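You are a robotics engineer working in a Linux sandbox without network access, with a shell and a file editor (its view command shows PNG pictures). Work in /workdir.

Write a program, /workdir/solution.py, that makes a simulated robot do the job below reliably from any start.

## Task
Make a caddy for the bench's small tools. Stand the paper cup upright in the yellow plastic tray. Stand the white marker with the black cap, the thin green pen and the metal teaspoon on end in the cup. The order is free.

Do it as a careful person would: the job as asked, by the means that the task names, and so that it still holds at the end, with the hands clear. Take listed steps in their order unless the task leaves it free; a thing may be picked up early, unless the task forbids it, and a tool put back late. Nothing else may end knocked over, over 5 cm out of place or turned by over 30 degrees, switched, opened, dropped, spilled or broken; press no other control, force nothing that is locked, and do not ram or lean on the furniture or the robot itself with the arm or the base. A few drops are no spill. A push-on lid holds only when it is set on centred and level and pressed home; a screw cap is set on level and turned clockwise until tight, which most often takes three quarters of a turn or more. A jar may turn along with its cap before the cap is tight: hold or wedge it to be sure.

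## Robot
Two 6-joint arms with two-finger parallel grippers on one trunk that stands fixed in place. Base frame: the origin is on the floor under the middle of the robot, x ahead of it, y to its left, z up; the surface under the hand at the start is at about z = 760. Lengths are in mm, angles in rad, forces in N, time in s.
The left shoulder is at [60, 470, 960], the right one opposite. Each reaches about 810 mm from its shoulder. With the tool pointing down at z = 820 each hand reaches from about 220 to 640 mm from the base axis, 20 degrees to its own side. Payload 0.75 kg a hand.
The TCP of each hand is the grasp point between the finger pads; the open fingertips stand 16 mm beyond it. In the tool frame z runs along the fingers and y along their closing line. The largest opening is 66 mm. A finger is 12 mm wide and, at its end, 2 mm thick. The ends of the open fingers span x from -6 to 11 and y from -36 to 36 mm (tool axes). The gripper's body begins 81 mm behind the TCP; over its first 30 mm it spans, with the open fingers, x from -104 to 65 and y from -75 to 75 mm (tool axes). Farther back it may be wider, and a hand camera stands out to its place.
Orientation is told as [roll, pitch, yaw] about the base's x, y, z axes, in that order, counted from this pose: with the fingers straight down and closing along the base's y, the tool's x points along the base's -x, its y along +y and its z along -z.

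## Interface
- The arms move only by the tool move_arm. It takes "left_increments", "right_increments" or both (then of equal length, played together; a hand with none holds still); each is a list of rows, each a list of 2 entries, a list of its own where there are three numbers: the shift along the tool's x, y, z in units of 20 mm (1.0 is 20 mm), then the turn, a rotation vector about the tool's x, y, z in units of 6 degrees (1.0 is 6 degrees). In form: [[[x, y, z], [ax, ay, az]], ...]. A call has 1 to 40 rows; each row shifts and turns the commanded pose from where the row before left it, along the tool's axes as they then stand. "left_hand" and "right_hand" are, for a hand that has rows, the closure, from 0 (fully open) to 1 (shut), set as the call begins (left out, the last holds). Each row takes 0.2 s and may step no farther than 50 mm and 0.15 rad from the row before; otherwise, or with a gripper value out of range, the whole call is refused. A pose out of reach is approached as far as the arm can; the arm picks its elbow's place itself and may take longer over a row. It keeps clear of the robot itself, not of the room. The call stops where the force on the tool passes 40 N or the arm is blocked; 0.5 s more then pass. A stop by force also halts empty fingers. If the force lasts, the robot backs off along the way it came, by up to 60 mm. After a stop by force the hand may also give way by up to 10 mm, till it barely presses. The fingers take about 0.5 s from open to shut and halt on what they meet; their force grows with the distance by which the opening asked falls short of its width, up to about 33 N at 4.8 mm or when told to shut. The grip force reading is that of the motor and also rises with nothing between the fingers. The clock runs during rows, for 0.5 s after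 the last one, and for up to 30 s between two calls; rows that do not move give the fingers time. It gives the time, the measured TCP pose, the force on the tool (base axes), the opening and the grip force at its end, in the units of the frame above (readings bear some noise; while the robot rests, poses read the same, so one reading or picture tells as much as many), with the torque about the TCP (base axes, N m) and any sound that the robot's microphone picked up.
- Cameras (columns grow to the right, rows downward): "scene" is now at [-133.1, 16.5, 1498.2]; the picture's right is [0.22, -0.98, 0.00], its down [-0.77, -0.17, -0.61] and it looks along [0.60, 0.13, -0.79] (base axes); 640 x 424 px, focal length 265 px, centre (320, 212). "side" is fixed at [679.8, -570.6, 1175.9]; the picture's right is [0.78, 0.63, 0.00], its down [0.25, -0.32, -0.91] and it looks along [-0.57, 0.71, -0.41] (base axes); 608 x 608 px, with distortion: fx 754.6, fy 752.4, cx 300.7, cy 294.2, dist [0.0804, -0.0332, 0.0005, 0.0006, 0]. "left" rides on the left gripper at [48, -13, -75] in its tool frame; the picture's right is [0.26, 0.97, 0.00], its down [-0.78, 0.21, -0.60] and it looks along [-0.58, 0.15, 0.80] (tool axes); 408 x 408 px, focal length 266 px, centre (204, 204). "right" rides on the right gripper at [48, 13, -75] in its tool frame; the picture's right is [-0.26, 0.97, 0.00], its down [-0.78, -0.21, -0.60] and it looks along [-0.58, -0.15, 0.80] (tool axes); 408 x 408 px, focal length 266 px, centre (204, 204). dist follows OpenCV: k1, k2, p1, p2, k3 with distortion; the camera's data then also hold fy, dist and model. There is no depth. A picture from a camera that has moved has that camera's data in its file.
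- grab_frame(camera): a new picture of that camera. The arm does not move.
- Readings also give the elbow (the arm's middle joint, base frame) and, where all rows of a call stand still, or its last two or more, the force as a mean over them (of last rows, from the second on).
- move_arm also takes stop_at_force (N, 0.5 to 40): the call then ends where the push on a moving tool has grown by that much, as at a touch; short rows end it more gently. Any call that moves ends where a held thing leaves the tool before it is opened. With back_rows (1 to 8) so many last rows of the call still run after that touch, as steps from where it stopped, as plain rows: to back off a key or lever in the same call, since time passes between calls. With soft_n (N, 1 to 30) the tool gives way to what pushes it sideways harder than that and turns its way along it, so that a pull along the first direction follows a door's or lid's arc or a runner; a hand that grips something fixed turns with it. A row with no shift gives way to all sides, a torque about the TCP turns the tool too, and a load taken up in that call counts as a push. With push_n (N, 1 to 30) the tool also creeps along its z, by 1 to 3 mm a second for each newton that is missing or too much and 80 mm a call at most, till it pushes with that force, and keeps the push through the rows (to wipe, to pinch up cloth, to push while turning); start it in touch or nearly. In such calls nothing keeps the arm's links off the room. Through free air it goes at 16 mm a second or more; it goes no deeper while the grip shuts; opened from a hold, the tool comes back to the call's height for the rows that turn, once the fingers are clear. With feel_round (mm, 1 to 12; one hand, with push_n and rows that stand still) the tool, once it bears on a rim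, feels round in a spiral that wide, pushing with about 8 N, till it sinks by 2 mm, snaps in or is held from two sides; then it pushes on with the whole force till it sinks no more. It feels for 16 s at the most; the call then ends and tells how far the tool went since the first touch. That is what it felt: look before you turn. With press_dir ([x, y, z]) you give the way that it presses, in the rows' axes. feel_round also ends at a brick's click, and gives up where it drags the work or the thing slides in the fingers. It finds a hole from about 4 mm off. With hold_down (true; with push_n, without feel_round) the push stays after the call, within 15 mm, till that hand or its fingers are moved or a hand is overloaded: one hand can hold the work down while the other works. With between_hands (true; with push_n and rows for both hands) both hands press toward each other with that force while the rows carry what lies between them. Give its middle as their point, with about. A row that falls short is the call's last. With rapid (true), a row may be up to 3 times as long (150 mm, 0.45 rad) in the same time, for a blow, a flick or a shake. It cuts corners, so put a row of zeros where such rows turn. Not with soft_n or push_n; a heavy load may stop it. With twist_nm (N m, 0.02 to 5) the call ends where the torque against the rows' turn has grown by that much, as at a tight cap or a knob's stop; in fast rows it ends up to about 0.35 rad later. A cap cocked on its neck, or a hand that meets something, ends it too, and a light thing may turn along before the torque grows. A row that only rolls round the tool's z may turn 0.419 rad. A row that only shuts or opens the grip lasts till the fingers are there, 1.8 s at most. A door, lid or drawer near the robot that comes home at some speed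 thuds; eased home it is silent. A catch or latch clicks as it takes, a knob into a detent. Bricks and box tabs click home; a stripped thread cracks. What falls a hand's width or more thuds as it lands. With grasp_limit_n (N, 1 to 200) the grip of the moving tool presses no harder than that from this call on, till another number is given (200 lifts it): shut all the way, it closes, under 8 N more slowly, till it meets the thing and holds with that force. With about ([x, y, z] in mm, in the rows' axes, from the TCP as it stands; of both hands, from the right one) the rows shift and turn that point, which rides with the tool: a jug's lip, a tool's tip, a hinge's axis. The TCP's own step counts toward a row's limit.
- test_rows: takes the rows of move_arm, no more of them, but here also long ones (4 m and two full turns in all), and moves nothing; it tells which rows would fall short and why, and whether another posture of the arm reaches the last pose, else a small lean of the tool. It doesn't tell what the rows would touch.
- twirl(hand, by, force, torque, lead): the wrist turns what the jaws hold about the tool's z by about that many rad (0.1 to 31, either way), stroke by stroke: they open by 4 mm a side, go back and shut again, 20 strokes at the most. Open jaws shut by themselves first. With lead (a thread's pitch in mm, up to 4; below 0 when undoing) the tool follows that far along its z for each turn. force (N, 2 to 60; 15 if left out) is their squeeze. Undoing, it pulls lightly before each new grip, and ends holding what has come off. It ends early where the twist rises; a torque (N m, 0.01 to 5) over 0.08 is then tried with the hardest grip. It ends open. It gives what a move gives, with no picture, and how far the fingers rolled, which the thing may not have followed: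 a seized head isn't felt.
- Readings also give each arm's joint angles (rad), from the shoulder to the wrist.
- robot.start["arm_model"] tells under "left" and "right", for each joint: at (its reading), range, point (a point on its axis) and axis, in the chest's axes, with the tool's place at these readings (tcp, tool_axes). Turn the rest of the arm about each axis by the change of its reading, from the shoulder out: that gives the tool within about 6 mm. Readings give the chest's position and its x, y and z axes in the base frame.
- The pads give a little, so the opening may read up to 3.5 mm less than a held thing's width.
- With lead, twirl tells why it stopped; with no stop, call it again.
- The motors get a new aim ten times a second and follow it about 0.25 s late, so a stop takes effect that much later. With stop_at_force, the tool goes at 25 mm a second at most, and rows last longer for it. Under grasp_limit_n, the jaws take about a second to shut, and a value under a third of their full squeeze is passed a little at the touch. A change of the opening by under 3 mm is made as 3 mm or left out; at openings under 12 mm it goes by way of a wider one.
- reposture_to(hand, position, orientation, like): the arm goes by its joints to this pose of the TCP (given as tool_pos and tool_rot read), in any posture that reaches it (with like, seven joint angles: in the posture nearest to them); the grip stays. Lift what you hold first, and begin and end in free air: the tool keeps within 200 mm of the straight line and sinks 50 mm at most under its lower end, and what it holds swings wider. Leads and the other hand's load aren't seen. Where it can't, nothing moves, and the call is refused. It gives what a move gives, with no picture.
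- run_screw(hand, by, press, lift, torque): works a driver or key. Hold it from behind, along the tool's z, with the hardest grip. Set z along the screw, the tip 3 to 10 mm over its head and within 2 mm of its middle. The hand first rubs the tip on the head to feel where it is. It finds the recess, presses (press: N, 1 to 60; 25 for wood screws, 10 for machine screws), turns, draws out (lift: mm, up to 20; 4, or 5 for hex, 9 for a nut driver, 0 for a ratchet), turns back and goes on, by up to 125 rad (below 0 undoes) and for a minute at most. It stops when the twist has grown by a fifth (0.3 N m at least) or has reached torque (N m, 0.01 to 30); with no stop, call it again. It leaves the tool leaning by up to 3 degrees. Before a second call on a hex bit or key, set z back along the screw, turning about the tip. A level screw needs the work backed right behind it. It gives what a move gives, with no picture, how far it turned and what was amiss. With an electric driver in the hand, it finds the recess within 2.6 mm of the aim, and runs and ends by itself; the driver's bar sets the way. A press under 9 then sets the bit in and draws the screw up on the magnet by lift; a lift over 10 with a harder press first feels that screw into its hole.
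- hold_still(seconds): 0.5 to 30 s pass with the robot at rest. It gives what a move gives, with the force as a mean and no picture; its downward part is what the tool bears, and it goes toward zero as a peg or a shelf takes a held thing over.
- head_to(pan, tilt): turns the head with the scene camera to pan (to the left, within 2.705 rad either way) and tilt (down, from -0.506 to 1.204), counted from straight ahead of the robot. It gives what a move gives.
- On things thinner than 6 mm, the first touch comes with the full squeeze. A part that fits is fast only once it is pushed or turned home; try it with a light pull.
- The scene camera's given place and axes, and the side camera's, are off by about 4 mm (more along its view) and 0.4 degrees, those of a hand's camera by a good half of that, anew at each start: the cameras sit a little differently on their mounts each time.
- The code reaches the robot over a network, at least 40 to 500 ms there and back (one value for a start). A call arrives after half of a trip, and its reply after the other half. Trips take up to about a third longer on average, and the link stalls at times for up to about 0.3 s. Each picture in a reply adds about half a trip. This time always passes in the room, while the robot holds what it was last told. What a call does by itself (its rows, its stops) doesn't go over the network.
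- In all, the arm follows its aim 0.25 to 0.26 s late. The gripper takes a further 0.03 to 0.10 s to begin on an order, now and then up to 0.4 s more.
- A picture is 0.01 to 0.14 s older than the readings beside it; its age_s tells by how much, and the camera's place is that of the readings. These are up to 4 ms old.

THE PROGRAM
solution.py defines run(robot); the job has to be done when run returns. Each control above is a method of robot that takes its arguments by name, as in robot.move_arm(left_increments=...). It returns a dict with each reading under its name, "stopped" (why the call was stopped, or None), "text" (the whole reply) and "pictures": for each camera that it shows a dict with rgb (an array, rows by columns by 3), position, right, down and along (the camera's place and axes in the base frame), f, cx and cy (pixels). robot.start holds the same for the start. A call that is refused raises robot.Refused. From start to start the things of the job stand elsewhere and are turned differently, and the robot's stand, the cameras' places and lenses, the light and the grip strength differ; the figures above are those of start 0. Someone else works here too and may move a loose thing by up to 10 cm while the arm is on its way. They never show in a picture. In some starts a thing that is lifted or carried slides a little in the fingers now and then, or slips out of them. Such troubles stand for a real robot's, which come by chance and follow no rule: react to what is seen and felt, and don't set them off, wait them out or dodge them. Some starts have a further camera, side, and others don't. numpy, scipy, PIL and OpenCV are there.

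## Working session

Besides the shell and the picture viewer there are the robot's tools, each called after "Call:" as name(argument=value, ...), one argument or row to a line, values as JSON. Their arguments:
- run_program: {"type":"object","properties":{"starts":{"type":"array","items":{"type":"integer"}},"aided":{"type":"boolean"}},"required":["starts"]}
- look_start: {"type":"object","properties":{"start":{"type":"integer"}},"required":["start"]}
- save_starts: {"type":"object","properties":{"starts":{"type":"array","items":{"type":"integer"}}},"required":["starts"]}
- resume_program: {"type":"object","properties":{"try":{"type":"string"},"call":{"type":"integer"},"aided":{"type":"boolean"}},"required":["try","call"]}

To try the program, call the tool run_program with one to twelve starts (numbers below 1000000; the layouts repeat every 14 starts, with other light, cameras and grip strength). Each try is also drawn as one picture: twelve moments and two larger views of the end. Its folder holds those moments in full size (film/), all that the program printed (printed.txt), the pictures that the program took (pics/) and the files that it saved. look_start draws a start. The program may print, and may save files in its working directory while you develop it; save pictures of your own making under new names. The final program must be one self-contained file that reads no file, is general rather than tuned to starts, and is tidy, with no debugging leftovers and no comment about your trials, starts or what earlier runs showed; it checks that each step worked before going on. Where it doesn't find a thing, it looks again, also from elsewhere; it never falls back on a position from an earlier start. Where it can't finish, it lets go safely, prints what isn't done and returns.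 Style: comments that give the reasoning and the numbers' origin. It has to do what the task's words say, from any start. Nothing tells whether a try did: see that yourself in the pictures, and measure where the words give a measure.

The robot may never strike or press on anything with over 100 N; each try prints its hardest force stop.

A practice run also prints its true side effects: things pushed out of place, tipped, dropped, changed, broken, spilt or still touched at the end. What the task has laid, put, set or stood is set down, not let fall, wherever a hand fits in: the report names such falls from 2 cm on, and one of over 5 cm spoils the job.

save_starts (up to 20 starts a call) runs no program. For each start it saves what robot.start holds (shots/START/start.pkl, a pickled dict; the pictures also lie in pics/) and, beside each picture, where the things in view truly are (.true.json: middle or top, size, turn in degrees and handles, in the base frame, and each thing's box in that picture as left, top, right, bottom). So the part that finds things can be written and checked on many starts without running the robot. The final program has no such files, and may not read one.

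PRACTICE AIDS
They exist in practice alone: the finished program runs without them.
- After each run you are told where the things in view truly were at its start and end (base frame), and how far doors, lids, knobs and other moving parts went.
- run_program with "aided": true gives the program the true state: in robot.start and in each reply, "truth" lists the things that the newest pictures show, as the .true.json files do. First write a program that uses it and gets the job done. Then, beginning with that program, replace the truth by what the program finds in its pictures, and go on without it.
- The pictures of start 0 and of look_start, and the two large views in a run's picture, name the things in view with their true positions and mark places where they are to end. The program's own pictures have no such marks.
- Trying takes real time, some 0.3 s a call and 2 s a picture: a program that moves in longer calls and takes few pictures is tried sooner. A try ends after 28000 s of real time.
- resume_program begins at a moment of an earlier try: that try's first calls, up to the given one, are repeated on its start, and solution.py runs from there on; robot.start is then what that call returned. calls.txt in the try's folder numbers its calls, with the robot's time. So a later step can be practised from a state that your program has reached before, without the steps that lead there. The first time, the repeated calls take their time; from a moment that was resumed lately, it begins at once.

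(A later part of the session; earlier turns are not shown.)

```bash
cd /workdir; cat src/60_plan.py
```

```text
# ---------------------------------------------------------------------------- room to move

class World:
    """What is known to be on the bench."""

    def __init__(self):
        self.things = {}
        self.eye = None  # the head camera's place
        self.yard = None  # the lines round the part of the bench that is the job's

    def mark_out(self, arms):
        corners = [arm.shoulder for arm in arms] + [thing.middle for thing in self.things.values()]
        self.yard = ConvexHull(np.array(corners)[:, :2]).equations

    def roof(self, points):
        """How high unknown things may stand at the points.

        Low ones (dishes, a sponge) may be anywhere; tall ones stand back from the work.
        """
        outside = (points[..., :2] @ self.yard[:, :2].T + self.yard[:, 2]).max(-1)
        return BENCH + np.clip(1.5 * (outside - 130), 0, 300) + 35

    def gap(self, points, radii=0.0, skip=()):
        """The least distance from these balls (the last axis but one) to anything but the bench."""
        gaps = [thing.distance(points) for kind, thing in self.things.items() if kind not in skip]
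        gaps.append(np.maximum(points[..., 0] - STAND_FRONT, points[..., 2] - STAND_TOP))
        return (np.min(gaps, 0) - radii).min(-1)

    def hand_gap(self, arm, q, opening, skip=()):
        """The room round an arm in these postures; the fingers may touch the bench and skip."""
        middles, radii = arm_balls(arm, q)
        fingers = finger_places(*arm.forward(q), opening)
        over_clutter = (middles[..., 2] - radii - self.roof(middles)).min(-1)
        return np.minimum.reduce([self.gap(middles, radii), self.gap(fingers, skip=skip),
                                  over_clutter, base_gap(arm, fingers),
                                  base_gap(arm, middles[..., :-16, :], radii[:-16])])

    def load_gap(self, load, pos, rot):
        """The room round a held thing (load, in tool axes), should it swing by 15 degrees."""
        middles, radii = load.balls()
        radii = radii + 0.26 * norm(middles - FINGERTIP)
        middles = pos[..., None, :] + middles @ inverse(rot)
        return np.minimum(self.gap(middles, radii, (load.kind,)),
                          (middles[..., 2] - radii).min(-1) - BENCH - 35)

    def route(self, arm, goal, load=None):
        """Postures that lead to a goal through free air, raised at the shoulder or the elbow."""
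        start, options = arm.joints, []
        lifts = [lift * joint for lift in (0.06, 0.12, 0.2, 0.3, 0.45) for joint in np.eye(6)[1:3]]
        for stops in [[start, goal]] + [[start, start - lift, goal - lift, goal] for lift in lifts]:
            if arm.leeway(np.array(stops)).min() < min(arm.leeway(start), arm.leeway(goal), 0):
                continue
            legs = list(zip(stops, stops[1:]))
            q = np.vstack([start] + [arm.sweep(*leg, 10) for leg in legs])
            pos, rot = arm.forward(q)
            lowest = finger_places(pos, rot, arm.opening)[..., 2].min(-1)
            gap = self.hand_gap(arm, q, arm.opening, (load.kind,) if load else ())
            if load:
                gap = np.minimum(gap, self.load_gap(load, pos, rot))
            gap = np.minimum(gap, lowest - BENCH - 35)
            # A moving arm strays by up to 20 mm. Near its ends a route has no more room than they.
            growing = 2 * np.arange(len(q)) - 3
            wanted = np.minimum(np.minimum(gap[0] + growing, gap[-1] + growing[::-1]), 22)
            options.append(((gap - wanted).min(), legs))
            if options[-1][0] >= 0:
                break
        shortfall, legs = max(options, key=lambda option: option[0])
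        if shortfall < -15:
            raise Trouble(f"no free way for the {arm.side} arm")
        return np.vstack([arm.sweep(*leg) for leg in legs])


def base_gap(arm, points, radii=0.0):
    """The least distance from these balls to the column that the arm stands on."""
    away = points - arm.shoulder
    from_axis = np.hypot(norm(away[..., :2]), np.maximum(away[..., 2], 0))
    return (from_axis - radii).min(-1) - BASE_RADIUS


def finger_places(pos, rot, opening):
    points = np.vstack([finger_points(opening, side, 11) for side in BOTH])
    return pos[..., None, :] + points @ inverse(rot)


def travel(q, start):
    """The cost of going from posture to posture: the wrist's joints carry least."""
    return np.nan_to_num(abs(q - start)) @ np.array([1.5, 1.5, 1.5, 0.7, 0.7, 0.5])


def strain(arm, q):
    """The cost of postures near the end of the arm's range; infinite past it."""
    room = arm.leeway(q)
    cost = 12 * np.maximum(0.25 - room, 0) + 14 * np.maximum(BENT_ELBOW - q[..., 2], 0)
    return np.where(room > 0.03, cost, np.inf)


def tightness(gap, least, enough):
    """The cost of a narrow gap: 1 for each mm short of enough, infinite under least."""
    return np.where(gap >= least, np.maximum(enough - gap, 0), np.inf)


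def cheapest(cost, count):
    """The places of the lowest finite costs."""
    order = np.argsort(np.nan_to_num(cost, nan=np.inf))[:count]
    return order[np.isfinite(cost[order])]


# ---------------------------------------------------------------------------- where to look from

@functools.cache
def finger_window(arm):
    """A view of the hand camera, and each pixel's distance from the open fingers or the border."""
    view = View(arm.robot.start["pictures"][arm.side], [], arm)
    pos, rot = arm.forward(view.motors + arm.offsets)
    fingers = sum(view.outline(pos + finger_points(FULL_OPENING, side, 3) @ rot.T) for side in BOTH)
    return view, ndimage.distance_transform_edt(np.pad(fingers[1:-1, 1:-1] == 0, 1))


def vantages(world, arm, points, distances, tilts, skip=()):
    """Postures from which the hand camera shows the points, and a cost for each.

    The camera looks down at their middle, which appears over or between the fingers.
    """
    distance, tilt, side, roll, row = grid(distances, np.radians(tilts), np.arange(8) * np.pi / 4,
                                           np.arange(12) * np.pi / 6, [-0.5, -0.3, -0.1])
    back = heading(side) * np.sin(tilt)[:, None] + UP * np.cos(tilt)[:, None]
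    place = points.mean(0) + back * distance[:, None]
    right = unit(np.cross(np.cross(back, heading(roll)), back))
    axes = axes_of(right, np.cross(right, back)) @ turn(0, np.arctan(row))
    rot = axes @ arm.mount[1].T
    q = arm.solve(place - apply(rot, arm.mount[0]), rot)
    cost = strain(arm, q) + 4 * tilt
    keep = np.isfinite(cost) & ((tilt > 0) | (side == 0))
    q, cost, place, axes = q[keep], cost[keep], place[keep], axes[keep]
    local = (points - place[:, None]) @ axes
    view, window = finger_window(arm)
    pixels = local[..., :2] / local[..., 2:] * view.focal + view.middle
    margin = ndimage.map_coordinates(window, [pixels[..., 1], pixels[..., 0]], order=0)
    rays = (place[:, None] - points)[..., None, :]
    sight = points[:, None] + np.linspace(0.08, 0.6, 10)[:, None] * rays
    shown = ramp(margin, 0, 20) * (world.gap(sight, 6, (TRAY, *RODS, *skip)) > 0)
    cost += 30 * (1 - shown.mean(1))
    return q, cost


def free_vantage(world, arm, q, cost):
    """The cheapest of these postures that has room round it, or None."""
    best = cheapest(cost, 150)
    cost = cost[best] + tightness(world.hand_gap(arm, q[best], FULL_OPENING), 15, 25)
    return q[best[cost.argmin()]] if np.isfinite(cost).any() else None


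# ---------------------------------------------------------------------------- the cup's plan

PINCH_DEPTH = 18.0  # of the fingertips under the rim, which puts the TCP on the wall
PINCH_OPENING = 36.0  # 18 mm to spare on each side of the wall, and far from the other wall
PINCH_FORCE = 10.0  # N: ample for a paper cup, and no more, as it is thin
CUP_LIFT = TRAY_HEIGHT + 15  # over the tray's wall, also if it slides a little in the fingers


class Plan:
    """How to take a thing: the arm, its posture there, the opening and the way in."""

    def __init__(self, cost, arm, q, opening, way_in):
        self.cost, self.arm, self.q, self.opening, self.way_in = cost, arm, q, opening, way_in


def cup_settings(world, arm, q, load):
    """Postures that set the held cup upright in the tray, and their costs."""
    spots = tray_spots(world)
    pos, rot = arm.forward(q)
    cup = load.moved(pos, rot)
    axis = np.cross(cup.way, UP)
    rot = spin(unit(axis) * np.arctan2(norm(axis), cup.way[2])) @ rot
    spot, twist = grid(np.arange(len(spots)), np.radians(np.arange(-120, 121, 15)))
    rots = turn(2, twist) @ rot
    places = spots[spot, :3] + UP * CUP_HEIGHT / 2 - apply(rots, load.middle)
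    down = arm.solve(places, rots)
    # The cup goes there upright along a straight line, so all of that has to be in reach.
    share = np.linspace(0, 1, 9)[:, None]
    line = arm.solve(pos + share[..., None] * (places - pos) + UP * CUP_LIFT,
                     turn(2, share * twist) @ rot)
    jumps = abs(np.diff(line, axis=0)).max((0, 2))
    cost = (spots[spot, 3] + strain(arm, down) + strain(arm, line).max(0) + travel(down, q)
            + np.where(jumps < 0.6, 0, np.inf))
    return down, cost


def cup_plans(world, arm):
    """Ways to take the upright cup by its wall, one finger inside, and set it on a spot.

    It is wider than the fingers open. They lie flat on the sloping wall, so it hangs upright.
    """
    cup = world.things[CUP]
    side, flip, pitch = grid(np.arange(24) * np.pi / 12, BOTH, np.radians([-40, -20, 0, 20, 40]))
    out = heading(side)
    down, normal = -unit(UP + CUP_TAPER * out), unit(out - CUP_TAPER * UP) * flip[:, None]
    rot = axes_of(np.cross(normal, down), normal) @ turn(1, pitch)
    pos = cup.at(CUP_HEIGHT / 2) + out * (CUP_RIM - 1) + down * PINCH_DEPTH - apply(rot, FINGERTIP)
    way_in = down * (PINCH_DEPTH + 30)
    q = arm.solve(pos, rot)
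    cost = (strain(arm, q) + strain(arm, arm.solve(pos - way_in, rot)) + 5 * abs(pitch)
            + 0.5 * travel(q, arm.joints))
    plans = []
    for k in cheapest(cost, 40):
        total = (cost[k] + cup_settings(world, arm, q[k], cup.seen_from(pos[k], rot[k]))[1].min()
                 + tightness(world.hand_gap(arm, q[k], PINCH_OPENING, (CUP,)), 5, 15))
        plans.append(Plan(total, arm, q[k], PINCH_OPENING, way_in[k]))
    return plans


def tray_spots(world):
    """Places (x, y, z, cost) for the cup's foot in the tray: its middle, or near it."""
    tray = world.things[TRAY]
    along = np.array([0, -12, 12, -24, 24])
    return np.c_[tray.at(along) + UP * (TRAY_FLOOR - TRAY_HEIGHT / 2), abs(along) / 6]


# ---------------------------------------------------------------------------- a rod's plan

# From the end that will be on top. The rods are 28 to 35 mm longer than the cup is deep, so
# fingers that hold them here stay over its rim; the pen's last 18 mm taper.
GRIP_INSET = {MARKER: 15.0, PEN: 20.0, SPOON: 16.0}
HOVER = 55.0  # the straight way down to a rod and up again: 20 mm more than the tray is high
FOOT_GAP = 5.0  # between a rod's foot and the cup's floor as it is let go: the hand's own error
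RELEASE_GAP = 12.0  # how far the fingers open over the cup: little, to spare the other rods


def cup_slots(world, kind):
    """Ways for a rod to go into the cup past those in it, picked from many random ones.

    Gives for each where the foot ends, the way to the foot, the shift from there up to free air,
    and a cost.
    """
    cup = world.things[CUP]
    mouth = cup.at(CUP_HEIGHT / 2)
    draws = np.random.default_rng(0).uniform(-1, 1, (9000, 3, 3)) * [1, 1, 0]
    foot, lean, door = np.moveaxis(draws[(norm(draws) < 1).all(1)], 1, 0)
    feet = cup.at(CUP_FLOOR + FOOT_GAP - CUP_HEIGHT / 2) + foot * CUP_FOOT * 0.6
    # A cap's edge or a clip would catch on the rim, so the shaft passes that with 12 mm to spare.
    ways = unit(feet - mouth - lean * (CUP_RIM - 12 - kind.radii[1]))
    entries = mouth + door * CUP_RIM / 2 - feet
    entries *= (CUP_HEIGHT + 45) / entries[:, 2:]  # the other rods stand 35 mm over the rim
    middles, radii = Thing(kind, np.zeros(3), UP).balls()
    points = feet[:, None] - ways[:, None] * (kind.length / 2 - middles[:, 2:])
    path = points + np.linspace(0, 1, 10)[:, None, None, None] * entries[:, None]
    # Shafts may brush and push each other aside. But a foot that lands on the rim or on a rod's
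    # top tips the cup, and 6 degrees of unseen swing put it 13 mm off: twice that is kept free.
    cost = (tightness(world.gap(path, radii, (kind,)).min(0), -8, 9)
            + 0.5 * tightness(world.gap(path[5:9, :, -3:], radii[-3:], (kind,)).min(0), 0, 26))
    # Let go, a rod leans on toward the rim; the shorter that way, the softer it comes to rest.
    cost += 3 * (1 - norm(lean))
    best = cheapest(cost, 60)
    return feet[best], ways[best], entries[best], cost[best]


def hidden(arm, q, points, eye):
    """Which of each posture's points the arm hides from the eye."""
    middles, radii = arm_balls(arm, q)
    along = unit(points - eye) @ inverse(middles - eye)
    off_squared = norm(middles - eye)[:, None] ** 2 - along ** 2
    return ((off_squared < radii ** 2) & (along < norm(points - eye)[..., None])).any(-1)


def rod_setting(world, arm, q, load, slots):
    """The best way to stand a held rod in a slot: its cost, and the postures above and in it."""
    feet, ways, entries, costs = slots
    foot, way = foot_of(load)
    slot, twist = grid(np.arange(len(feet)), np.arange(24) * np.pi / 12)
    across = unit(np.cross(ways[slot], heading(twist)))
    rot = axes_of(ways[slot], across) @ axes_of(way, np.array([0, 1.0, 0])).T
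    pos = feet[slot] - apply(rot, foot)
    share = np.linspace(0, 1, 4)[:, None, None]
    line = arm.solve(pos + share * entries[slot], rot)
    cost = (costs[slot] + strain(arm, line).max(0) + travel(line[-1], q) + travel(line[0], line[-1])
            + 3 * np.arccos(-rot[:, 2, 2]))
    # Over the cup, the head has to see the rod past the hand, and from the side of its swing.
    side_on = abs((unit(world.eye - pos - entries[slot]) * rot[:, :, 1]).sum(1))
    cost += 50 * np.maximum(0.5 - side_on, 0)
    best = cheapest(cost, 500)
    shaft = (feet + entries)[slot[best], None] - ways[slot[best], None] * [[5], [30], [55], [80]]
    cost[best] += 15 * hidden(arm, line[-1, best], shaft, world.eye).mean(1)
    cost[np.setdiff1d(np.arange(len(cost)), best)] = np.inf
    best = cheapest(cost, 40)
    opening = 2 * max(load.kind.radii[:2]) + RELEASE_GAP
    cost = cost[best] + 0.5 * tightness(
        world.hand_gap(arm, line[:2, best], opening, (load.kind,)).min(0, initial=99), 0, 10)
    if not np.isfinite(cost).any():
        return np.inf, None, None
    return cost.min(), line[-1, best[cost.argmin()]], line[0, best[cost.argmin()]]


def rod_grasps(world, arm, rod, views):
    """Ways to take a lying rod near one end, the fingertips reaching the bench.

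    The spoon is taken by its handle. Tilting the tool along the rod spares tilt over the cup.
    """
    end, flip, tilt, spare = grid([-1] if rod.kind is SPOON else BOTH, BOTH,
                                  np.radians([0, 15, 30, 45]), [14, 26])
    way = -end[:, None] * rod.way
    down = unit(way * way[:, 2:] - UP)
    z = down * np.cos(tilt)[:, None] + way * np.sin(tilt)[:, None]
    y = np.cross(down, way) * flip[:, None]
    rot = axes_of(np.cross(y, z), y)
    # A tilted fingertip, 10 mm wide, meets the bench with a corner.
    depth = (rod.kind.height - 5 * np.sin(tilt)) / np.cos(tilt)
    pos = (rod.at(end * (rod.kind.length / 2 - GRIP_INSET[rod.kind])) + z * depth[:, None]
           - apply(rot, FINGERTIP))
    opening = 2 * max(rod.kind.radii[:2]) + spare
    line = arm.solve(pos + np.linspace(0, HOVER, 4)[:, None, None] * UP, rot)
    cost = (strain(arm, line).max(0) + 0.5 * travel(line[0], arm.joints) + 4 * tilt
            + (26 - spare) / 8)
    plans = []
    for k in cheapest(cost, 99):
        gap = world.hand_gap(arm, line[:, k], opening[k], (rod.kind,)).min()
        # Low things that are no part of the job show as edges and colour under the fingers.
        under = finger_places(pos[k], rot[k], opening[k] + 12)
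        under = under[under[:, 2] < BENCH + 35]
        clutter = pooled(views, lambda _: np.array([under, under]), np.c_[[EDGE, COLOUR]], 0)
        plans.append(Plan(cost[k] + 0.7 * tightness(gap, 0, 14) + 10 * clutter.mean(), arm,
                          line[0, k], opening[k], -UP * HOVER))
    return [plan for plan in plans if np.isfinite(plan.cost)]


def rod_plans(world, arm, rod, views, slots):
    """The grasps, each with the cost of standing the rod in the cup from there."""
    plans = rod_grasps(world, arm, rod, views)
    for plan in plans:
        load = rod.seen_from(*arm.forward(plan.q))
        plan.cost += rod_setting(world, arm, plan.q, load, slots)[0]
    return plans
```

```bash
cd /workdir; cat src/10_base.py src/20_arm.py
```

```text
"""Make a caddy: stand the paper cup in the yellow tray, and the spoon, marker and pen in the cup.

1. The head finds the things roughly. Each hand camera then sees them from unlike postures,
   which tells how far its arm truly is from where it is read.
2. The cup is wider than the fingers open, so it is pinched by its wall and set in the tray.
3. Each rod (the spoon, the marker, the pen) is taken near one end, turned upright, lowered
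   past the others to the cup's floor, and let go there.

A thing is looked at again just before it is taken, the grip is checked on the way, and three
pictures of the cup confirm each step. A step that fails is backed out of and begun again.

Lengths are in mm and angles in rad. A pose is a place (pos) and a matrix whose columns are the
axes (rot), in the base frame unless said otherwise. Most functions take whole arrays of poses.
"""

import contextlib
import copy
import functools
import itertools

import cv2
import numpy as np
from scipy import ndimage
from scipy.spatial import ConvexHull
from scipy.spatial.transform import Rotation

UP = np.array([0.0, 0.0, 1.0])
DOWNWARD = np.diag([-1.0, 1.0, -1.0])  # the tool's axes at zero roll, pitch and yaw
FULL_OPENING = 66.0
BOTH = np.array([-1, 1])


class Trouble(Exception):
    """A step did not work; the text says what was seen or felt."""


class NotFound(Trouble):
    """A thing was searched for everywhere."""


def turn(axis, angle):
    """Rotation matrices about the x (0), y (1) or z (2) axis; angle may be an array."""
    angle = np.asarray(angle, float)
    i, j = (axis + 1) % 3, (axis + 2) % 3
    m = np.zeros(angle.shape + (3, 3))
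    m[..., axis, axis] = 1
    m[..., i, i] = m[..., j, j] = np.cos(angle)
    m[..., j, i] = np.sin(angle)
    m[..., i, j] = -np.sin(angle)
    return m


def spin(vector):
    """The rotation matrix of a rotation vector."""
    return Rotation.from_rotvec(vector).as_matrix()


def spin_vector(matrix):
    return Rotation.from_matrix(matrix).as_rotvec()


def norm(v):
    return np.linalg.norm(v, axis=-1)


def unit(v):
    return v / np.maximum(norm(v), 1e-9)[..., None]


def heading(angle):
    """Level unit vectors at these angles from the base's x axis."""
    return np.stack([np.cos(angle), np.sin(angle), np.zeros_like(angle, float)], -1)


def bearing(v):
    return np.arctan2(v[..., 1], v[..., 0])


def apply(rot, v):
    return np.einsum("...ij,...j->...i", rot, v)


def inverse(rot):
    return np.swapaxes(rot, -1, -2)


def at_height(point, z):
    return np.array([point[0], point[1], z], float)


def ramp(value, zero, one):
    """0 at zero, 1 at one, and no more or less beyond them."""
    return np.clip((value - zero) / (one - zero), 0, 1)


def axes_of(first, second):
    """Rotation matrices with these first two columns."""
    first, second = np.broadcast_arrays(first, second)
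    return np.stack([first, second, np.cross(first, second)], -1)


def grid(*axes):
    """Every combination of the values, as one flat array per axis."""
    return [a.ravel() for a in np.meshgrid(*axes, indexing="ij")]


# ---------------------------------------------------------------------------- the arms

# With the elbow straighter than this (rad), the joints' friction alone reads as 30 to 40 N on
# the tool, and may stop the arm.
BENT_ELBOW = 1.1


class Arm:
    """One arm: its kinematics, its calibration and its motion.

    Joint vectors are waist, shoulder, elbow, forearm roll, wrist pitch and wrist roll, with
    the right arm's signs. They are true angles: the motors' readings plus the offsets that
    calibrate() finds.
    """

    def __init__(self, robot, side):
        self.robot, self.side = robot, side
        model = robot.start["arm_model"][side]
        point = np.array(model["point"])
        self.outward = 1.0 if side == "left" else -1.0
        self.signs = np.array([-self.outward, 1, 1, -self.outward, 1, -self.outward])
        self.shoulder = np.array(robot.start["chest position"]) + point[1]
        upper = point[3] - point[1]
        self.upper_arm, self.forearm = norm(upper), norm(point[5] - point[3])
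        self.hand = norm(np.array(model["tcp"]) - point[5])
        # The elbow sits ahead of the upper arm's own axis by this angle.
        ahead = np.cross(UP, upper) @ model["axis"][1]
        self.crook = np.arctan2(ahead, upper[2]) - model["at"][1]
        self.limits = np.sort(np.delete(model["range"], 2, 0) * self.signs[:, None], 1)
        self.offsets = np.zeros(6)
        self.reading = robot.start
        self.aim = self.read_joints()  # where the motors were last told to go
        self.sense = np.ones(6)  # the way each joint last turned
        self.trim = np.zeros((2, 6))  # learnt lag, for turning down and for turning up
        pos, rot = self.forward(self.aim)
        place, axes = picture_pose(robot.start["pictures"][side])
        self.given_mount = rot.T @ (place - pos), rot.T @ axes
        self.mount = self.given_mount

    # -- kinematics

    def joint_places(self, q):
        """The elbow and the wrist."""
        def link(angle, length):
            return length * (heading(q[..., 0]) * np.sin(angle)[..., None]
                             + UP * np.cos(angle)[..., None])
        elbow = self.shoulder + link(q[..., 1] + self.crook, self.upper_arm)
        return elbow, elbow + link(q[..., 1] + q[..., 2], self.forearm)

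    def forward(self, q):
        rot = (turn(2, q[..., 0]) @ turn(1, q[..., 1] + q[..., 2]) @ turn(2, q[..., 3])
               @ turn(1, q[..., 4]) @ turn(2, q[..., 5]))
        return self.joint_places(q)[1] + self.hand * rot[..., 2], rot

    def solve(self, pos, rot):
        """Joints for tool poses, elbow up and wrist bent forward; NaN where out of reach."""
        wrist = pos - self.hand * rot[..., 2] - self.shoulder
        a, b = self.upper_arm, self.forearm
        cos = (norm(wrist) ** 2 - a * a - b * b) / (2 * a * b)
        bend = np.arccos(np.where(abs(cos) < 1, cos, np.nan))
        lean = (np.arctan2(norm(wrist[..., :2]), wrist[..., 2])
                - np.arctan2(b * np.sin(bend), a + b * cos))
        m = inverse(turn(2, bearing(wrist)) @ turn(1, lean + bend)) @ rot
        return np.stack([bearing(wrist), lean - self.crook, bend + self.crook,
                         np.arctan2(m[..., 1, 2], m[..., 0, 2]),
                         np.arccos(np.clip(m[..., 2, 2], -1, 1)),
                         np.arctan2(m[..., 2, 1], -m[..., 2, 0])], -1)

    def leeway(self, q):
        """How far (rad) postures are from a joint's end, a straight elbow or a straight wrist.

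        Near the last two, small moves of the tool need large ones of the joints. The forearm
        is kept from rolling past 110 degrees, so that the wrist never has to flip.
        """
        room = np.minimum(q - self.limits[:, 0], self.limits[:, 1] - q).min(-1)
        room = np.minimum.reduce([room, q[..., 2] - self.crook - 0.12, q[..., 4] - 0.2,
                                  1.92 - abs(q[..., 3]), 2.7 - q[..., 2]])
        return np.nan_to_num(room, nan=-1.0)

    # -- readings

    def read_joints(self):
        rot = Rotation.from_euler("xyz", self.reading[self.side + "_tool_rot"]).as_matrix()
        q = self.solve(np.array(self.reading[self.side + "_tool_pos"]), rot @ DOWNWARD)
        coarse = np.delete(self.reading[self.side + "_joint angles"], 2) * self.signs
        return q if np.all(abs(q - coarse) < 0.02) else coarse

    @property
    def joints(self):
        return self.read_joints() + self.offsets

    @property
    def pose(self):
        return self.forward(self.joints)

    @property
    def opening(self):
        return self.reading[self.side + "_opening"]

    @property
    def upward_force(self):
        return self.reading[self.side + "_contact_force"][2]

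    def camera_pose(self, q, mount=None):
        pos, rot = self.forward(q)
        place, axes = mount or self.mount
        return pos + apply(rot, place), rot @ axes

    # -- motion

    def lag(self, q, sense):
        """Where the joints come to rest, less their aim (rad), when turning this way.

        Friction holds each joint back, and the shoulder and the elbow also sag, the more the
        farther the arm leans out. The figures are measured ones; trim follows the rest.
        """
        lean = np.sin(q[1] + self.crook)
        turning_up = np.array([-3, 8 * lean, -4, -4, -5, -4]) / 1000 + self.trim[1]
        turning_down = np.array([3, 29 + 24 * lean, 18, 4, 5, 5]) / 1000 + self.trim[0]
        return np.where(sense > 0, turning_up, turning_down)

    def order(self, control, **options):
        """Call one of the robot's controls. After a stop, it aims at where it is."""
        try:
            self.reading = control(**options)
        except self.robot.Refused as refusal:
            raise Trouble(f"the {self.side} arm refuses: {refusal}") from refusal
        if self.reading["stopped"]:
            self.aim = self.read_joints()
            raise Trouble(self.reading["stopped"].split(";")[0])

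    def play(self, aims, **options):
        """Send motor aims as rows: at most 40 a call, each under 50 mm and 0.15 rad."""
        steps = []
        for aim in aims:
            start = steps[-1] if steps else self.aim
            (p0, r0), (p1, r1) = self.forward(start), self.forward(aim)
            n = int(max(norm(p1 - p0) / 44, norm(spin_vector(r0.T @ r1)) / 0.13)) + 1
            steps += list(np.linspace(start, aim, n + 1)[1:])
        for first in range(0, len(steps), 40):
            pos, rot = self.forward(np.array([self.aim] + steps[first:first + 40]))
            shifts = apply(inverse(rot[:-1]), np.diff(pos, axis=0)) / 20
            turns = spin_vector(inverse(rot[:-1]) @ rot[1:]) / np.radians(6)
            options[self.side + "_increments"] = np.stack([shifts, turns], 1).tolist()
            self.order(self.robot.move_arm, **options)
            self.aim = steps[first:first + 40][-1]
            # A row that falls short ends the call with no stop. The lag is under 0.08 rad.
            astray = abs(self.read_joints() - self.aim).max() > 0.15
            if astray or "out of reach" in self.reading["text"]:
                self.resync()
                raise Trouble(f"the {self.side} arm has not followed its path")

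    def follow(self, path, learn=True):
        """Go through these postures, a row for each, aiming off by the lag."""
        aims, anchor = [], self.joints
        moved = np.zeros(6, bool)
        for q in path:
            # A joint that is within 2 mrad (about one count of its encoder) is left alone.
            turning = abs(q - anchor) > 0.002
            self.sense = np.where(turning, np.sign(q - anchor), self.sense)
            anchor = np.where(turning, q, anchor)
            moved |= turning
            aims.append(np.where(moved, q - self.offsets - self.lag(q, self.sense), self.aim))
        self.play(aims + aims[-1:])
        if learn:
            missed = np.clip(self.joints - path[-1], -0.01, 0.01) * moved
            self.trim[(self.sense > 0).astype(int), np.arange(6)] += 0.7 * missed
            self.trim = np.clip(self.trim, -0.02, 0.02)

    def follow_route(self, route):
        """Follow what route() gives; again after a stop that the arm's own friction explains."""
        for retries in reversed(range(6)):
            path = route()
            try:
                return self.follow(path)
            except Trouble as trouble:
                if not retries or "force" not in str(trouble) or self.joints[2] > BENT_ELBOW:
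                    raise

    def way_to_park(self):
        """From wherever the arm stands over an unknown bench: first in, then round.

        A stretched arm is raised whole, and then lowered as its elbow bends. Turning the same
        way, the two joints' frictions cancel in the force reading.
        """
        stops = [self.joints]
        if stops[0][2] < 0.8:
            stops += [stops[0] + [0, -0.35, -0.02, 0, 0, 0], stops[0] + [0, -0.32, 0.45, 0, 0, 0]]
        stops += [self.posture(stops[0][0], 330, self.shoulder[2] + 80, self.pose[1]), self.parked]
        return np.vstack([self.sweep(*leg) for leg in zip(stops, stops[1:])])

    def settle(self, q, point=(0.0, 0.0, 0.0), within=1.5):
        """Correct until a point that rides with the tool is within so many mm of its goal."""
        pos, rot = self.forward(q)
        for _ in range(4):
            now, now_rot = self.pose
            if max(norm(now - pos), norm(now - pos + (now_rot - rot) @ point)) < within:
                return
            self.follow([q])

    def line(self, pos, rot, step=12.0, start=None):
        """Postures along the straight line to a pose, step mm (or step/200 rad) apart."""
        p0, r0 = start or self.pose
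        swing = spin_vector(r0.T @ rot)
        n = int(max(norm(pos - p0), 200 * norm(swing)) / step) + 1
        share = np.linspace(0, 1, n + 1)[1:, None]
        return self.solve(p0 + share * (pos - p0), r0 @ spin(share * swing))

    def slide(self, pos, rot=None, step=12.0, learn=True):
        """Move the tool along a straight line."""
        path = self.line(pos, self.pose[1] if rot is None else rot, step)
        if self.leeway(path).min() < -0.1:
            raise Trouble(f"the {self.side} arm cannot reach {np.round(pos)}")
        self.follow(path, learn)

    def nudge(self, shift):
        """A small move that goes on from the last one, with no new allowance for the lag."""
        pos, rot = self.pose
        self.play([self.aim + np.nan_to_num(self.solve(pos + shift, rot) - self.joints)] * 2)

    def sweep(self, start, goal, step=35.0):
        """Postures along the straight line in joint space, about step mm of travel apart."""
        pos, rot = self.forward(np.linspace(start, goal, 9))
        swing = norm(spin_vector(inverse(rot[:-1]) @ rot[1:])).sum()
        n = int(max(norm(np.diff(pos, axis=0)).sum(), 300 * swing) / step) + 1
        return np.linspace(start, goal, n + 1)[1:]

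    def resync(self):
        """Make the robot's commanded pose equal to aim; rows only tell changes of it."""
        self.aim = self.read_joints() - (self.lag(self.joints, 1) + self.lag(self.joints, -1)) / 2
        pos, rot = self.forward(self.aim)
        self.order(self.robot.reposture_to, hand=self.side, position=pos.tolist(),
                   orientation=Rotation.from_matrix(rot @ DOWNWARD).as_euler("xyz").tolist(),
                   like=np.insert(self.aim * self.signs, 2, 0).tolist())

    def grip(self, opening, force=None):
        """Set the fingers (mm), with rows that stand still to give them time."""
        options = {self.side + "_hand": float(np.clip(1 - opening / FULL_OPENING, 0, 1))}
        if force:
            options["grasp_limit_n"] = force
        self.play([self.aim] * (7 if force else 3), **options)

    def posture(self, swing, radius, z, rot):
        """The posture with the TCP at a bearing and a distance from the shoulder."""
        return self.solve(at_height(self.shoulder + radius * heading(swing), z), rot)

    @property
    def parked(self):
        """Drawn in and turned 60 degrees outward: clear of the bench and the head's view."""
        swing = self.outward * np.radians(60)
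        return self.posture(swing, 250, self.shoulder[2] + 70, turn(2, swing / 2) @ DOWNWARD)


def picture_pose(picture):
    axes = np.array([picture["right"], picture["down"], picture["along"]], float).T
    return np.array(picture["position"], float), Rotation.from_matrix(axes).as_matrix()
```

```bash
cd /workdir; cat src/70_job.py
```

```text
# ---------------------------------------------------------------------------- the job

SURVEY_VIEWS = 8
ATTEMPTS = 7  # at each thing
IN_CUP = 0.15  # find_in_cup's score from which a rod is there


def landmarks(thing):
    """The points that a picture of a thing has to show."""
    if thing.kind is CUP:
        return np.vstack([thing.at(CUP_HEIGHT / 2) + 50 * heading(np.arange(8) * np.pi / 4),
                          thing.middle])
    if thing.kind is TRAY:
        x, y, z = grid(BOTH * TRAY_HALF[0], BOTH * TRAY_HALF[1], [TRAY_HEIGHT / 2])
        return thing.middle + np.c_[x, y, z] @ turn(2, bearing(thing.way)).T
    return thing.at(np.linspace(-80, 80, 5))


class Job:
    def __init__(self, robot):
        self.robot = robot
        self.arms = [Arm(robot, side) for side in ("left", "right")]
        self.calibrated = []  # the arms that may be used
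        self.world = World()
        self.things = self.world.things
        self.missing = set()  # the kinds of thing that are not where they were last known to be
        self.done = set()  # those that were seen to be where they belong
        self.views = []  # the latest pictures of the bench
        self.cup_views = []  # and of the cup in the tray
        self.bare_view = None  # the head's view with the arms parked
        self.head_seat = np.zeros(3), np.eye(3)  # the head camera's error, in its own axes
        self.working = None  # the arm that is out of its parking place
        self.clear = None  # its last posture in free air
        self.grasps = []  # the plans that were tried, the latest last
        self.load = None  # what it holds, in tool axes

    # -- moving and looking

    def view(self, arm=None):
        """A picture from an arm's camera, or else from the head."""
        camera = arm.side if arm else "scene"
        view = View(self.robot.grab_frame(camera=camera)["pictures"][camera], self.arms, arm)
        if not arm:
            shift, swing = self.head_seat
            view.place, view.axes = view.place + view.axes @ shift, view.axes @ swing
        return view

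    def park(self):
        if self.working:
            self.go(self.working, self.working.parked)
            self.working = self.clear = None

    def go(self, arm, q):
        """Take an arm to a posture; one arm is out at a time, so they cannot meet."""
        if self.working is not arm:
            self.park()
        self.working, self.clear = arm, None
        arm.follow_route(lambda: self.world.route(arm, q, self.load))
        self.clear = q

    def look_from(self, arm, q):
        self.go(arm, q)
        if arm.opening < FULL_OPENING - 4:
            arm.grip(FULL_OPENING)
        return self.view(arm)

    def look(self, arm, points, distances=(190, 230, 280), tilts=(0, 10, 20, 32), near=None,
             apart=(), skip=()):
        """A picture of the points from above, taken near a posture or apart from other views."""
        q, cost = vantages(self.world, arm, points, distances, tilts, skip)
        places = arm.camera_pose(q)[0]
        cost += (norm(places - points.mean(0)) / 40
                 + travel(q, arm.joints if near is None else near))
        for view in apart:
            cost += 0.2 * np.maximum(120 - norm((places - view.place)[:, :2]), 0)
        q = free_vantage(self.world, arm, q, cost)
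        if q is None:
            raise Trouble(f"the {arm.side} hand cannot look at {np.round(points.mean(0))}")
        return self.look_from(arm, q)

    # -- getting to know the bench

    def get_bearings(self):
        for arm in self.arms:
            arm.resync()
            arm.follow_route(arm.way_to_park)
        self.bare_view = head = self.overview()
        self.world.eye = head.place
        place, axes = head.place, head.axes
        for _ in range(2):
            self.views += [view for arm in self.arms for view in self.survey(arm)]
            head.place, head.axes = place, axes
            self.calibrated = calibrate(self.arms, head, self.views, list(self.things.values()))
            self.head_seat = (head.place - place) @ axes, axes.T @ head.axes
            self.take_stock(self.views)
            if self.calibrated:
                return
        raise Trouble("the hand cameras see too little to tell where the hands truly are")

    def overview(self):
        """Find the things roughly with the head, turning it if the tray is not in view."""
        pan, tilt = self.robot.start["head pan, tilt"]
        for turned in (0, 0.6, -0.6):
            if turned:
                self.robot.head_to(pan=pan + turned, tilt=tilt)
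            view = self.view()
            tray = find_resting(TRAY, [view], 550 * heading(pan + turned), 480)[0]
            if tray.score > 0.4 * TRAY.least:
                self.things[TRAY] = tray
                self.take_stock([view])
                return view
        raise Trouble("the yellow tray is nowhere to be seen")

    def take_stock(self, views):
        """Note each thing that the views show well enough to have a closer look."""
        for kind in (CUP, PEN, MARKER, SPOON):
            found = self.best_fit(kind, views, self.things[TRAY].middle, 420)
            if found.score > 0.8 * kind.least:
                self.things[kind] = found
        self.world.mark_out(self.arms)

    def best_fit(self, kind, views, middle, half):
        """A thing's likeliest place in a square, but for those that are another rod's."""
        others = [self.things[rod] for rod in set(RODS) & set(self.things) - self.missing - {kind}
                  if kind in RODS and (rod in self.done or self.things[rod].score > rod.least)]
        for thing in find_resting(kind, views, middle, half, 6):
            taken = any(np.median(rod.distance(thing.balls()[0])) < 4 for rod in others)
            if thing.middle[0] > STAND_FRONT and not taken:
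                return thing
        return Thing(kind, middle, UP)

    def survey(self, arm):
        """Pictures of the things from postures as unlike as can be, for the calibration."""
        options = []
        for thing in self.things.values():
            q, cost = vantages(self.world, arm, thing.middle[None], [270, 340], [0, 15, 30], (CUP,))
            q = q[cost < 5][::3]
            # Until the calibration is done, a hand may be 30 mm from where it is read.
            lowest = finger_places(*arm.forward(q), FULL_OPENING)[..., 2].min(-1)
            options.append(q[(lowest > BENCH + CUP_HEIGHT + 45)
                             & (self.world.hand_gap(arm, q, FULL_OPENING) > 45)])
        chosen = []
        for q in itertools.islice(itertools.cycle([q for q in options if len(q)]), SURVEY_VIEWS):
            unlike = [norm((q - other) * [2, 2, 2, 1, 1.5, 0.4]) for other in chosen]
            chosen.append(q[np.min(unlike or [-travel(q, arm.joints)], 0).argmax()])
        views = []
        while chosen:
            q = chosen.pop(travel(np.array(chosen), arm.joints).argmin())
            with contextlib.suppress(Trouble):  # the other pictures will do
                views.append(self.look_from(arm, q))
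        return views

    # -- keeping track of the things

    def note(self, thing):
        """Adopt a thing's new pose. What stands in the cup goes along with it."""
        if thing.kind is CUP:
            for kind in self.done - {CUP}:
                self.things[kind].middle += thing.middle - self.things[CUP].middle
        self.things[thing.kind] = thing
        self.missing.discard(thing.kind)

    def lose(self, kind):
        self.missing.add(kind)
        self.done.discard(kind if kind in RODS else CUP)
        return Trouble(f"the {kind.name} is not where it was expected")

    def locate(self, kind, arm, guess, near=None):
        """Look at a resting thing closely, following it if it has been moved."""
        # From straight above, the cup's white rim is lost against its wall and the bench.
        tilts = (22, 32) if kind is CUP else (0, 10, 20, 32)
        for _ in range(3):
            self.views = [self.look(arm, landmarks(guess), tilts=tilts, near=near, skip=(kind,))]
            seen = self.best_fit(kind, self.views, guess.middle, 140)
            if seen.score < 0.5 * kind.least:
                raise self.lose(kind)
            if norm((seen.middle - guess.middle)[:2]) < 25:
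                break
            guess = seen
        # What has fallen or been pushed may lie on something, which one view cannot tell.
        if kind in RODS and (kind in self.missing or seen.score < 1.15 * kind.least):
            self.views.append(self.look(arm, landmarks(seen), apart=self.views))
            propped = find_propped(seen, self.views)
            seen.score = max(propped.score, refit(seen, self.views).score)
            if propped.at(BOTH * kind.length / 2)[:, 2].max() > BENCH + kind.height + 8:
                seen = propped
        if seen.score < 0.85 * kind.least:
            raise self.lose(kind)
        self.note(seen)

    def search(self, kind):
        """Look for a thing where the head suggests, and then all round where it was lost."""
        last = at_height(self.things.get(kind, self.things[TRAY]).middle, BENCH)
        self.park()
        hint = self.best_fit(kind, [self.view()], last, 420)
        spots = level_grid(last, 450, 150, BENCH).reshape(-1, 3)
        spots = spots[np.argsort(norm(spots - last))]
        spots = spots[(spots[:, 0] > STAND_FRONT + 30) & (self.world.roof(spots) < BENCH + 80)]
        for spot in [hint.middle] * int(hint.score > 0.7 * kind.least) + list(spots):
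            for arm in sorted(self.calibrated, key=lambda arm: norm(arm.shoulder - spot)):
                try:
                    patch = spot + 70 * heading(np.arange(6) * np.pi / 3)
                    view = self.look(arm, patch, (280, 330), skip=(CUP,))
                except Trouble:
                    continue
                guess = self.best_fit(kind, [view], spot, 180)
                if guess.score > 0.6 * kind.least:
                    with contextlib.suppress(Trouble):
                        return self.locate(kind, arm, guess)
                break
        raise NotFound(f"the {kind.name} cannot be found")

    def find(self, *kinds):
        for kind in kinds:
            if kind in self.missing or kind not in self.things:
                self.search(kind)

    def confirm(self, kind, view):
        """Make sure that nobody has moved a thing while the hand was on its way.

        A rod of which only a part is seen may seem to have shifted along itself.
        """
        known = self.things[kind]
        seen = refit(known, [view])
        along, off = known.along_and_off(seen.middle)
        if seen.score < 0.6 * kind.least or off > 8 or abs(along) > 20:
            raise Trouble(f"the {kind.name} has been moved")

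    def confirm_tray(self, view):
        """What the head sees of the tray, past the cup in the hand, has to be yellow."""
        tray = self.things[TRAY]
        middles, radii = self.load.moved(*self.working.pose).balls()
        view = view.without(middles, radii + 8)
        inside = frame(-9, 10, YELLOW, 1)[:, :3] @ turn(2, bearing(tray.way)).T
        if (view.read(tray.middle + inside, YELLOW) < 0.3).mean() > 0.12:
            raise self.lose(TRAY)

    def confirm_cup(self, view):
        """The arm may hide the cup from the head; it has been moved if it shows elsewhere."""
        known = self.things[CUP]
        seen = self.best_fit(CUP, [view], known.middle, 130)
        if (norm(seen.middle - known.middle) > 14
                and seen.score > max(0.5 * CUP.least, refit(known, [view]).score)):
            raise self.lose(CUP)

    # -- the cup in the tray

    def cup_in_tray(self):
        tray = self.things[TRAY]
        local = (self.things[CUP].middle - tray.middle) @ turn(2, bearing(tray.way))
        return all(abs(local[:2]) < TRAY_HALF - CUP_FOOT + 2)

    def inspect_cup(self, arm):
        """Look at the cup from three sides; it has to stand upright in the tray."""
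        cup = self.things[CUP]
        self.note(Thing(CUP, at_height(cup.middle, BENCH + TRAY_FLOOR + CUP.height), UP))
        rim = self.things[CUP].at(CUP_HEIGHT / 2 + 10) + 58 * heading(np.arange(8) * np.pi / 4)
        views = []
        for _ in range(3):
            views.append(self.look(arm, rim, (190, 230), (20, 28, 36), apart=views, skip=(CUP,)))
        self.judge_cup(views)

    def judge_cup(self, views):
        self.cup_views = views
        cup = refit(self.things[CUP], views, 8)
        if cup.score < 0.7 * CUP.least:
            raise self.lose(CUP)
        self.note(cup)
        tray = refit(self.things[TRAY], [view.without(*cup.balls()) for view in views])
        if tray.score < 0.7 * TRAY.least:
            raise self.lose(TRAY)
        self.note(tray)
        if not self.cup_in_tray():
            raise self.lose(CUP)
        self.done.add(CUP)

    def inspect_rod(self, kind):
        """Take the last pictures of the cup again: the rod has to be what is new in them."""
        befores, views = self.cup_views[::-1], []
        for before in befores:
            arm = before.owner
            self.go(arm, before.motors + arm.offsets)
            arm.settle(self.clear, within=2.5)
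            if arm.opening < FULL_OPENING - 4:
                arm.grip(FULL_OPENING)
            views.append(self.view(arm))
        self.missing.add(kind)
        self.judge_cup(views)
        rod = find_in_cup(self.things[kind], self.things[CUP], views, befores)
        if rod.score < IN_CUP:
            raise Trouble(f"the {kind.name} is not seen in the cup")
        self.note(rod)
        self.done.add(kind)

    # -- taking and letting go

    def plan(self, kind, arms):
        if kind is CUP:
            plans = [plan for arm in arms for plan in cup_plans(self.world, arm)]
        else:
            slots = cup_slots(self.world, kind)
            plans = [plan for arm in arms
                     for plan in rod_plans(self.world, arm, self.things[kind], self.views, slots)]
        for plan, tried in itertools.product(plans, self.grasps):
            plan.cost += 2 * (plan.arm is tried.arm and travel(plan.q, tried.q) < 0.3)
        plan = min(plans, key=lambda plan: plan.cost, default=None)
        if plan is None or not np.isfinite(plan.cost):
            raise Trouble(f"there is no way to take the {kind.name} to its place")
        return plan

    def reach_for(self, kind):
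        """Bring a hand just over a thing. That hand's own camera has measured it and its goal."""
        plan = self.plan(kind, self.calibrated)
        arm = plan.arm
        if kind is CUP:
            self.locate(TRAY, arm, self.things[TRAY])
        elif self.cup_views[0].owner is not arm:
            self.inspect_cup(arm)
        self.locate(kind, arm, self.things[kind], plan.q)
        plan = self.plan(kind, [arm])
        self.grasps.append(plan)
        pos, rot = arm.forward(plan.q)
        self.go(arm, arm.solve(pos - plan.way_in, rot))
        arm.grip(plan.opening)
        self.confirm(kind, self.view(arm))
        # The last look is from where the fingertips are about to pass the thing's top.
        height = PINCH_DEPTH + 8 if kind is CUP else 2 * kind.height + 3
        near = pos - unit(plan.way_in) * height
        arm.slide(near, rot, step=8)
        arm.settle(arm.solve(near, rot))
        self.confirm(kind, self.view(arm))
        return arm, pos, rot

    def dropped(self):
        """Fingers that are shut on nothing read 0; on the cup's wall they read 2 mm or more."""
        return self.load is not None and self.working.opening < 1

    def check_grip(self):
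        if self.dropped():
            raise Trouble(f"the {self.load.kind.name} is not in the hand")

    def let_go(self, arm, opening):
        self.note(self.load.moved(*arm.pose))
        self.load = None
        arm.grip(opening)

    def back_off(self):
        """After trouble: get the hand into free air, and put back what it still holds."""
        arm, fallen = self.working, self.dropped() and self.load.kind
        if fallen:
            self.let_go(arm, self.grasps[-1].opening)
            self.lose(fallen)
        if self.clear is not None:
            arm.slide(*arm.forward(self.clear), step=8)
        if self.load:
            plan = self.grasps[-1]
            pos, rot = arm.forward(plan.q)
            self.go(arm, arm.solve(pos - plan.way_in, rot))
            with contextlib.suppress(Trouble):  # a stop means that it has come to rest early
                arm.slide(pos + 3 * UP, rot, step=6)
            self.let_go(arm, plan.opening)
            arm.slide(pos - plan.way_in, rot)
        if fallen in RODS:
            rod = self.things[fallen]
            if norm((rod.middle - self.things[CUP].middle)[:2]) < CUP_RIM + 20:
                self.inspect_rod(fallen)

    # -- the cup

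    def move_cup(self):
        self.find(TRAY, CUP)
        if self.cup_in_tray():
            return self.inspect_cup(self.views[0].owner)
        arm, pos, rot = self.reach_for(CUP)
        arm.slide(pos, rot, step=6)
        arm.settle(self.grasps[-1].q)
        self.load = self.things[CUP].seen_from(*arm.pose)
        arm.grip(0, force=PINCH_FORCE)
        self.check_grip()
        down, cost = cup_settings(self.world, arm, arm.joints, self.load)
        goal, goal_rot = arm.forward(down[cost.argmin()])
        self.clear = None
        arm.slide(pos + UP * CUP_LIFT, rot, step=8)
        arm.slide(goal + UP * (CUP_LIFT - TRAY_FLOOR), goal_rot)
        self.clear = arm.joints
        self.check_grip()
        self.confirm_tray(self.view())
        arm.slide(goal + UP * 6, goal_rot, step=8)
        arm.slide(goal, goal_rot, step=3)
        self.let_go(arm, 20)
        arm.slide(goal + UP * (PINCH_DEPTH + 30), goal_rot, step=8)
        self.inspect_cup(arm)

    # -- the rods

    def touch_bench(self, arm, pos, rot):
        """Lower the fingertips until they stall and the force rises, then take the push off.

        Fingers that close while they press on the bench stick to it and jerk the hand. Past the
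        bench's edge there is nothing to touch, and the rod is reached all the same.
        """
        arm.slide(pos + 5 * UP, rot, step=4, learn=False)
        stalled, friction = 0.0, arm.upward_force
        while stalled < 6 and (stalled < 2 or arm.upward_force < friction + 4):
            height = arm.pose[0][2]
            if height < pos[2] - 6:
                return
            arm.nudge(-1.5 * UP)
            sunk = height - arm.pose[0][2]
            stalled = max(stalled + 1.5 - sunk, 0) if sunk < 1.2 else 0.0
            friction = friction if stalled else arm.upward_force
        arm.nudge((stalled + 1.5) * UP)

    def pick_rod(self, kind):
        arm, pos, rot = self.reach_for(kind)
        if (pos + rot @ FINGERTIP)[2] < BENCH + 4:
            self.touch_bench(arm, pos, rot)
        else:
            arm.slide(pos, rot, step=6)
            arm.settle(self.grasps[-1].q)
        now, now_rot = arm.pose
        # The closing fingers bring the rod into the plane midway between them.
        self.load = self.things[kind].seen_from(at_height(now, pos[2]), now_rot)
        self.load.middle[1], self.load.way = 0, unit(self.load.way * [1, 0, 1])
        arm.grip(0, force=200)
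        self.check_grip()
        arm.slide(now + UP * HOVER, rot, step=8)
        self.check_grip()
        return arm

    def aim_rod(self, arm):
        """Bring the held rod over a slot as it now sits in the fingers; gives the posture in it."""
        befores = [self.view(), self.bare_view]
        slots = cup_slots(self.world, self.load.kind)
        for tolerance in (8, 12, 12, 12):  # the head tells the foot's place within about 7 mm
            _, above, inside = rod_setting(self.world, arm, arm.joints, self.load, slots)
            if above is None:
                break
            self.go(arm, above)
            arm.settle(above, foot_of(self.load)[0], 2.5)
            self.check_grip()
            view = self.view()
            self.confirm_cup(view)
            seen = find_held(self.load, *arm.pose, view, befores)
            if seen.score < 0.2 or norm(foot_of(seen)[0] - foot_of(self.load)[0]) < tolerance:
                return inside
            self.load = seen
        raise Trouble(f"the {self.load.kind.name} is held so that it cannot be stood in the cup")

    def stand_rod(self, kind):
        self.find(kind)
        arm = self.pick_rod(kind)
        arm.slide(*arm.forward(self.aim_rod(arm)), step=7)
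        self.let_go(arm, arm.opening + RELEASE_GAP)
        pos, rot = arm.pose
        arm.slide(pos - 25 * rot[:, 2] + 15 * UP, rot, step=8)
        arm.slide(pos - 30 * rot[:, 2] + 50 * UP, rot)
        self.inspect_rod(kind)

    # -- all of it

    def recover(self):
        for _ in range(3):
            try:
                return self.back_off()
            except Trouble as trouble:
                print(trouble)

    def work(self):
        """Always take up the first step that is not done, as the cup may have to be set again."""
        attempts = dict.fromkeys((CUP, *RODS), ATTEMPTS)
        while self.load is None:
            waiting = [kind for kind in (RODS if CUP in self.done else [CUP])
                       if kind not in self.done and attempts[kind] > 0]
            if not waiting:
                return
            kind = waiting[0]
            attempts[kind] -= 1
            try:
                if kind is CUP:
                    self.move_cup()
                else:
                    self.stand_rod(kind)
            except Trouble as trouble:
                print(trouble)
                if isinstance(trouble, NotFound):
                    attempts[kind] = 0
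                self.recover()


def run(robot):
    job = Job(robot)
    try:
        job.get_bearings()
        job.work()
    except Exception as trouble:  # whatever it is, what the hand holds has to be set down
        print(trouble)
        job.recover()
    with contextlib.suppress(Trouble):
        job.park()
    for kind in (CUP, *RODS):
        if kind not in job.done:
            print(f"Not done: the {kind.name} was not seen in its place.")
```

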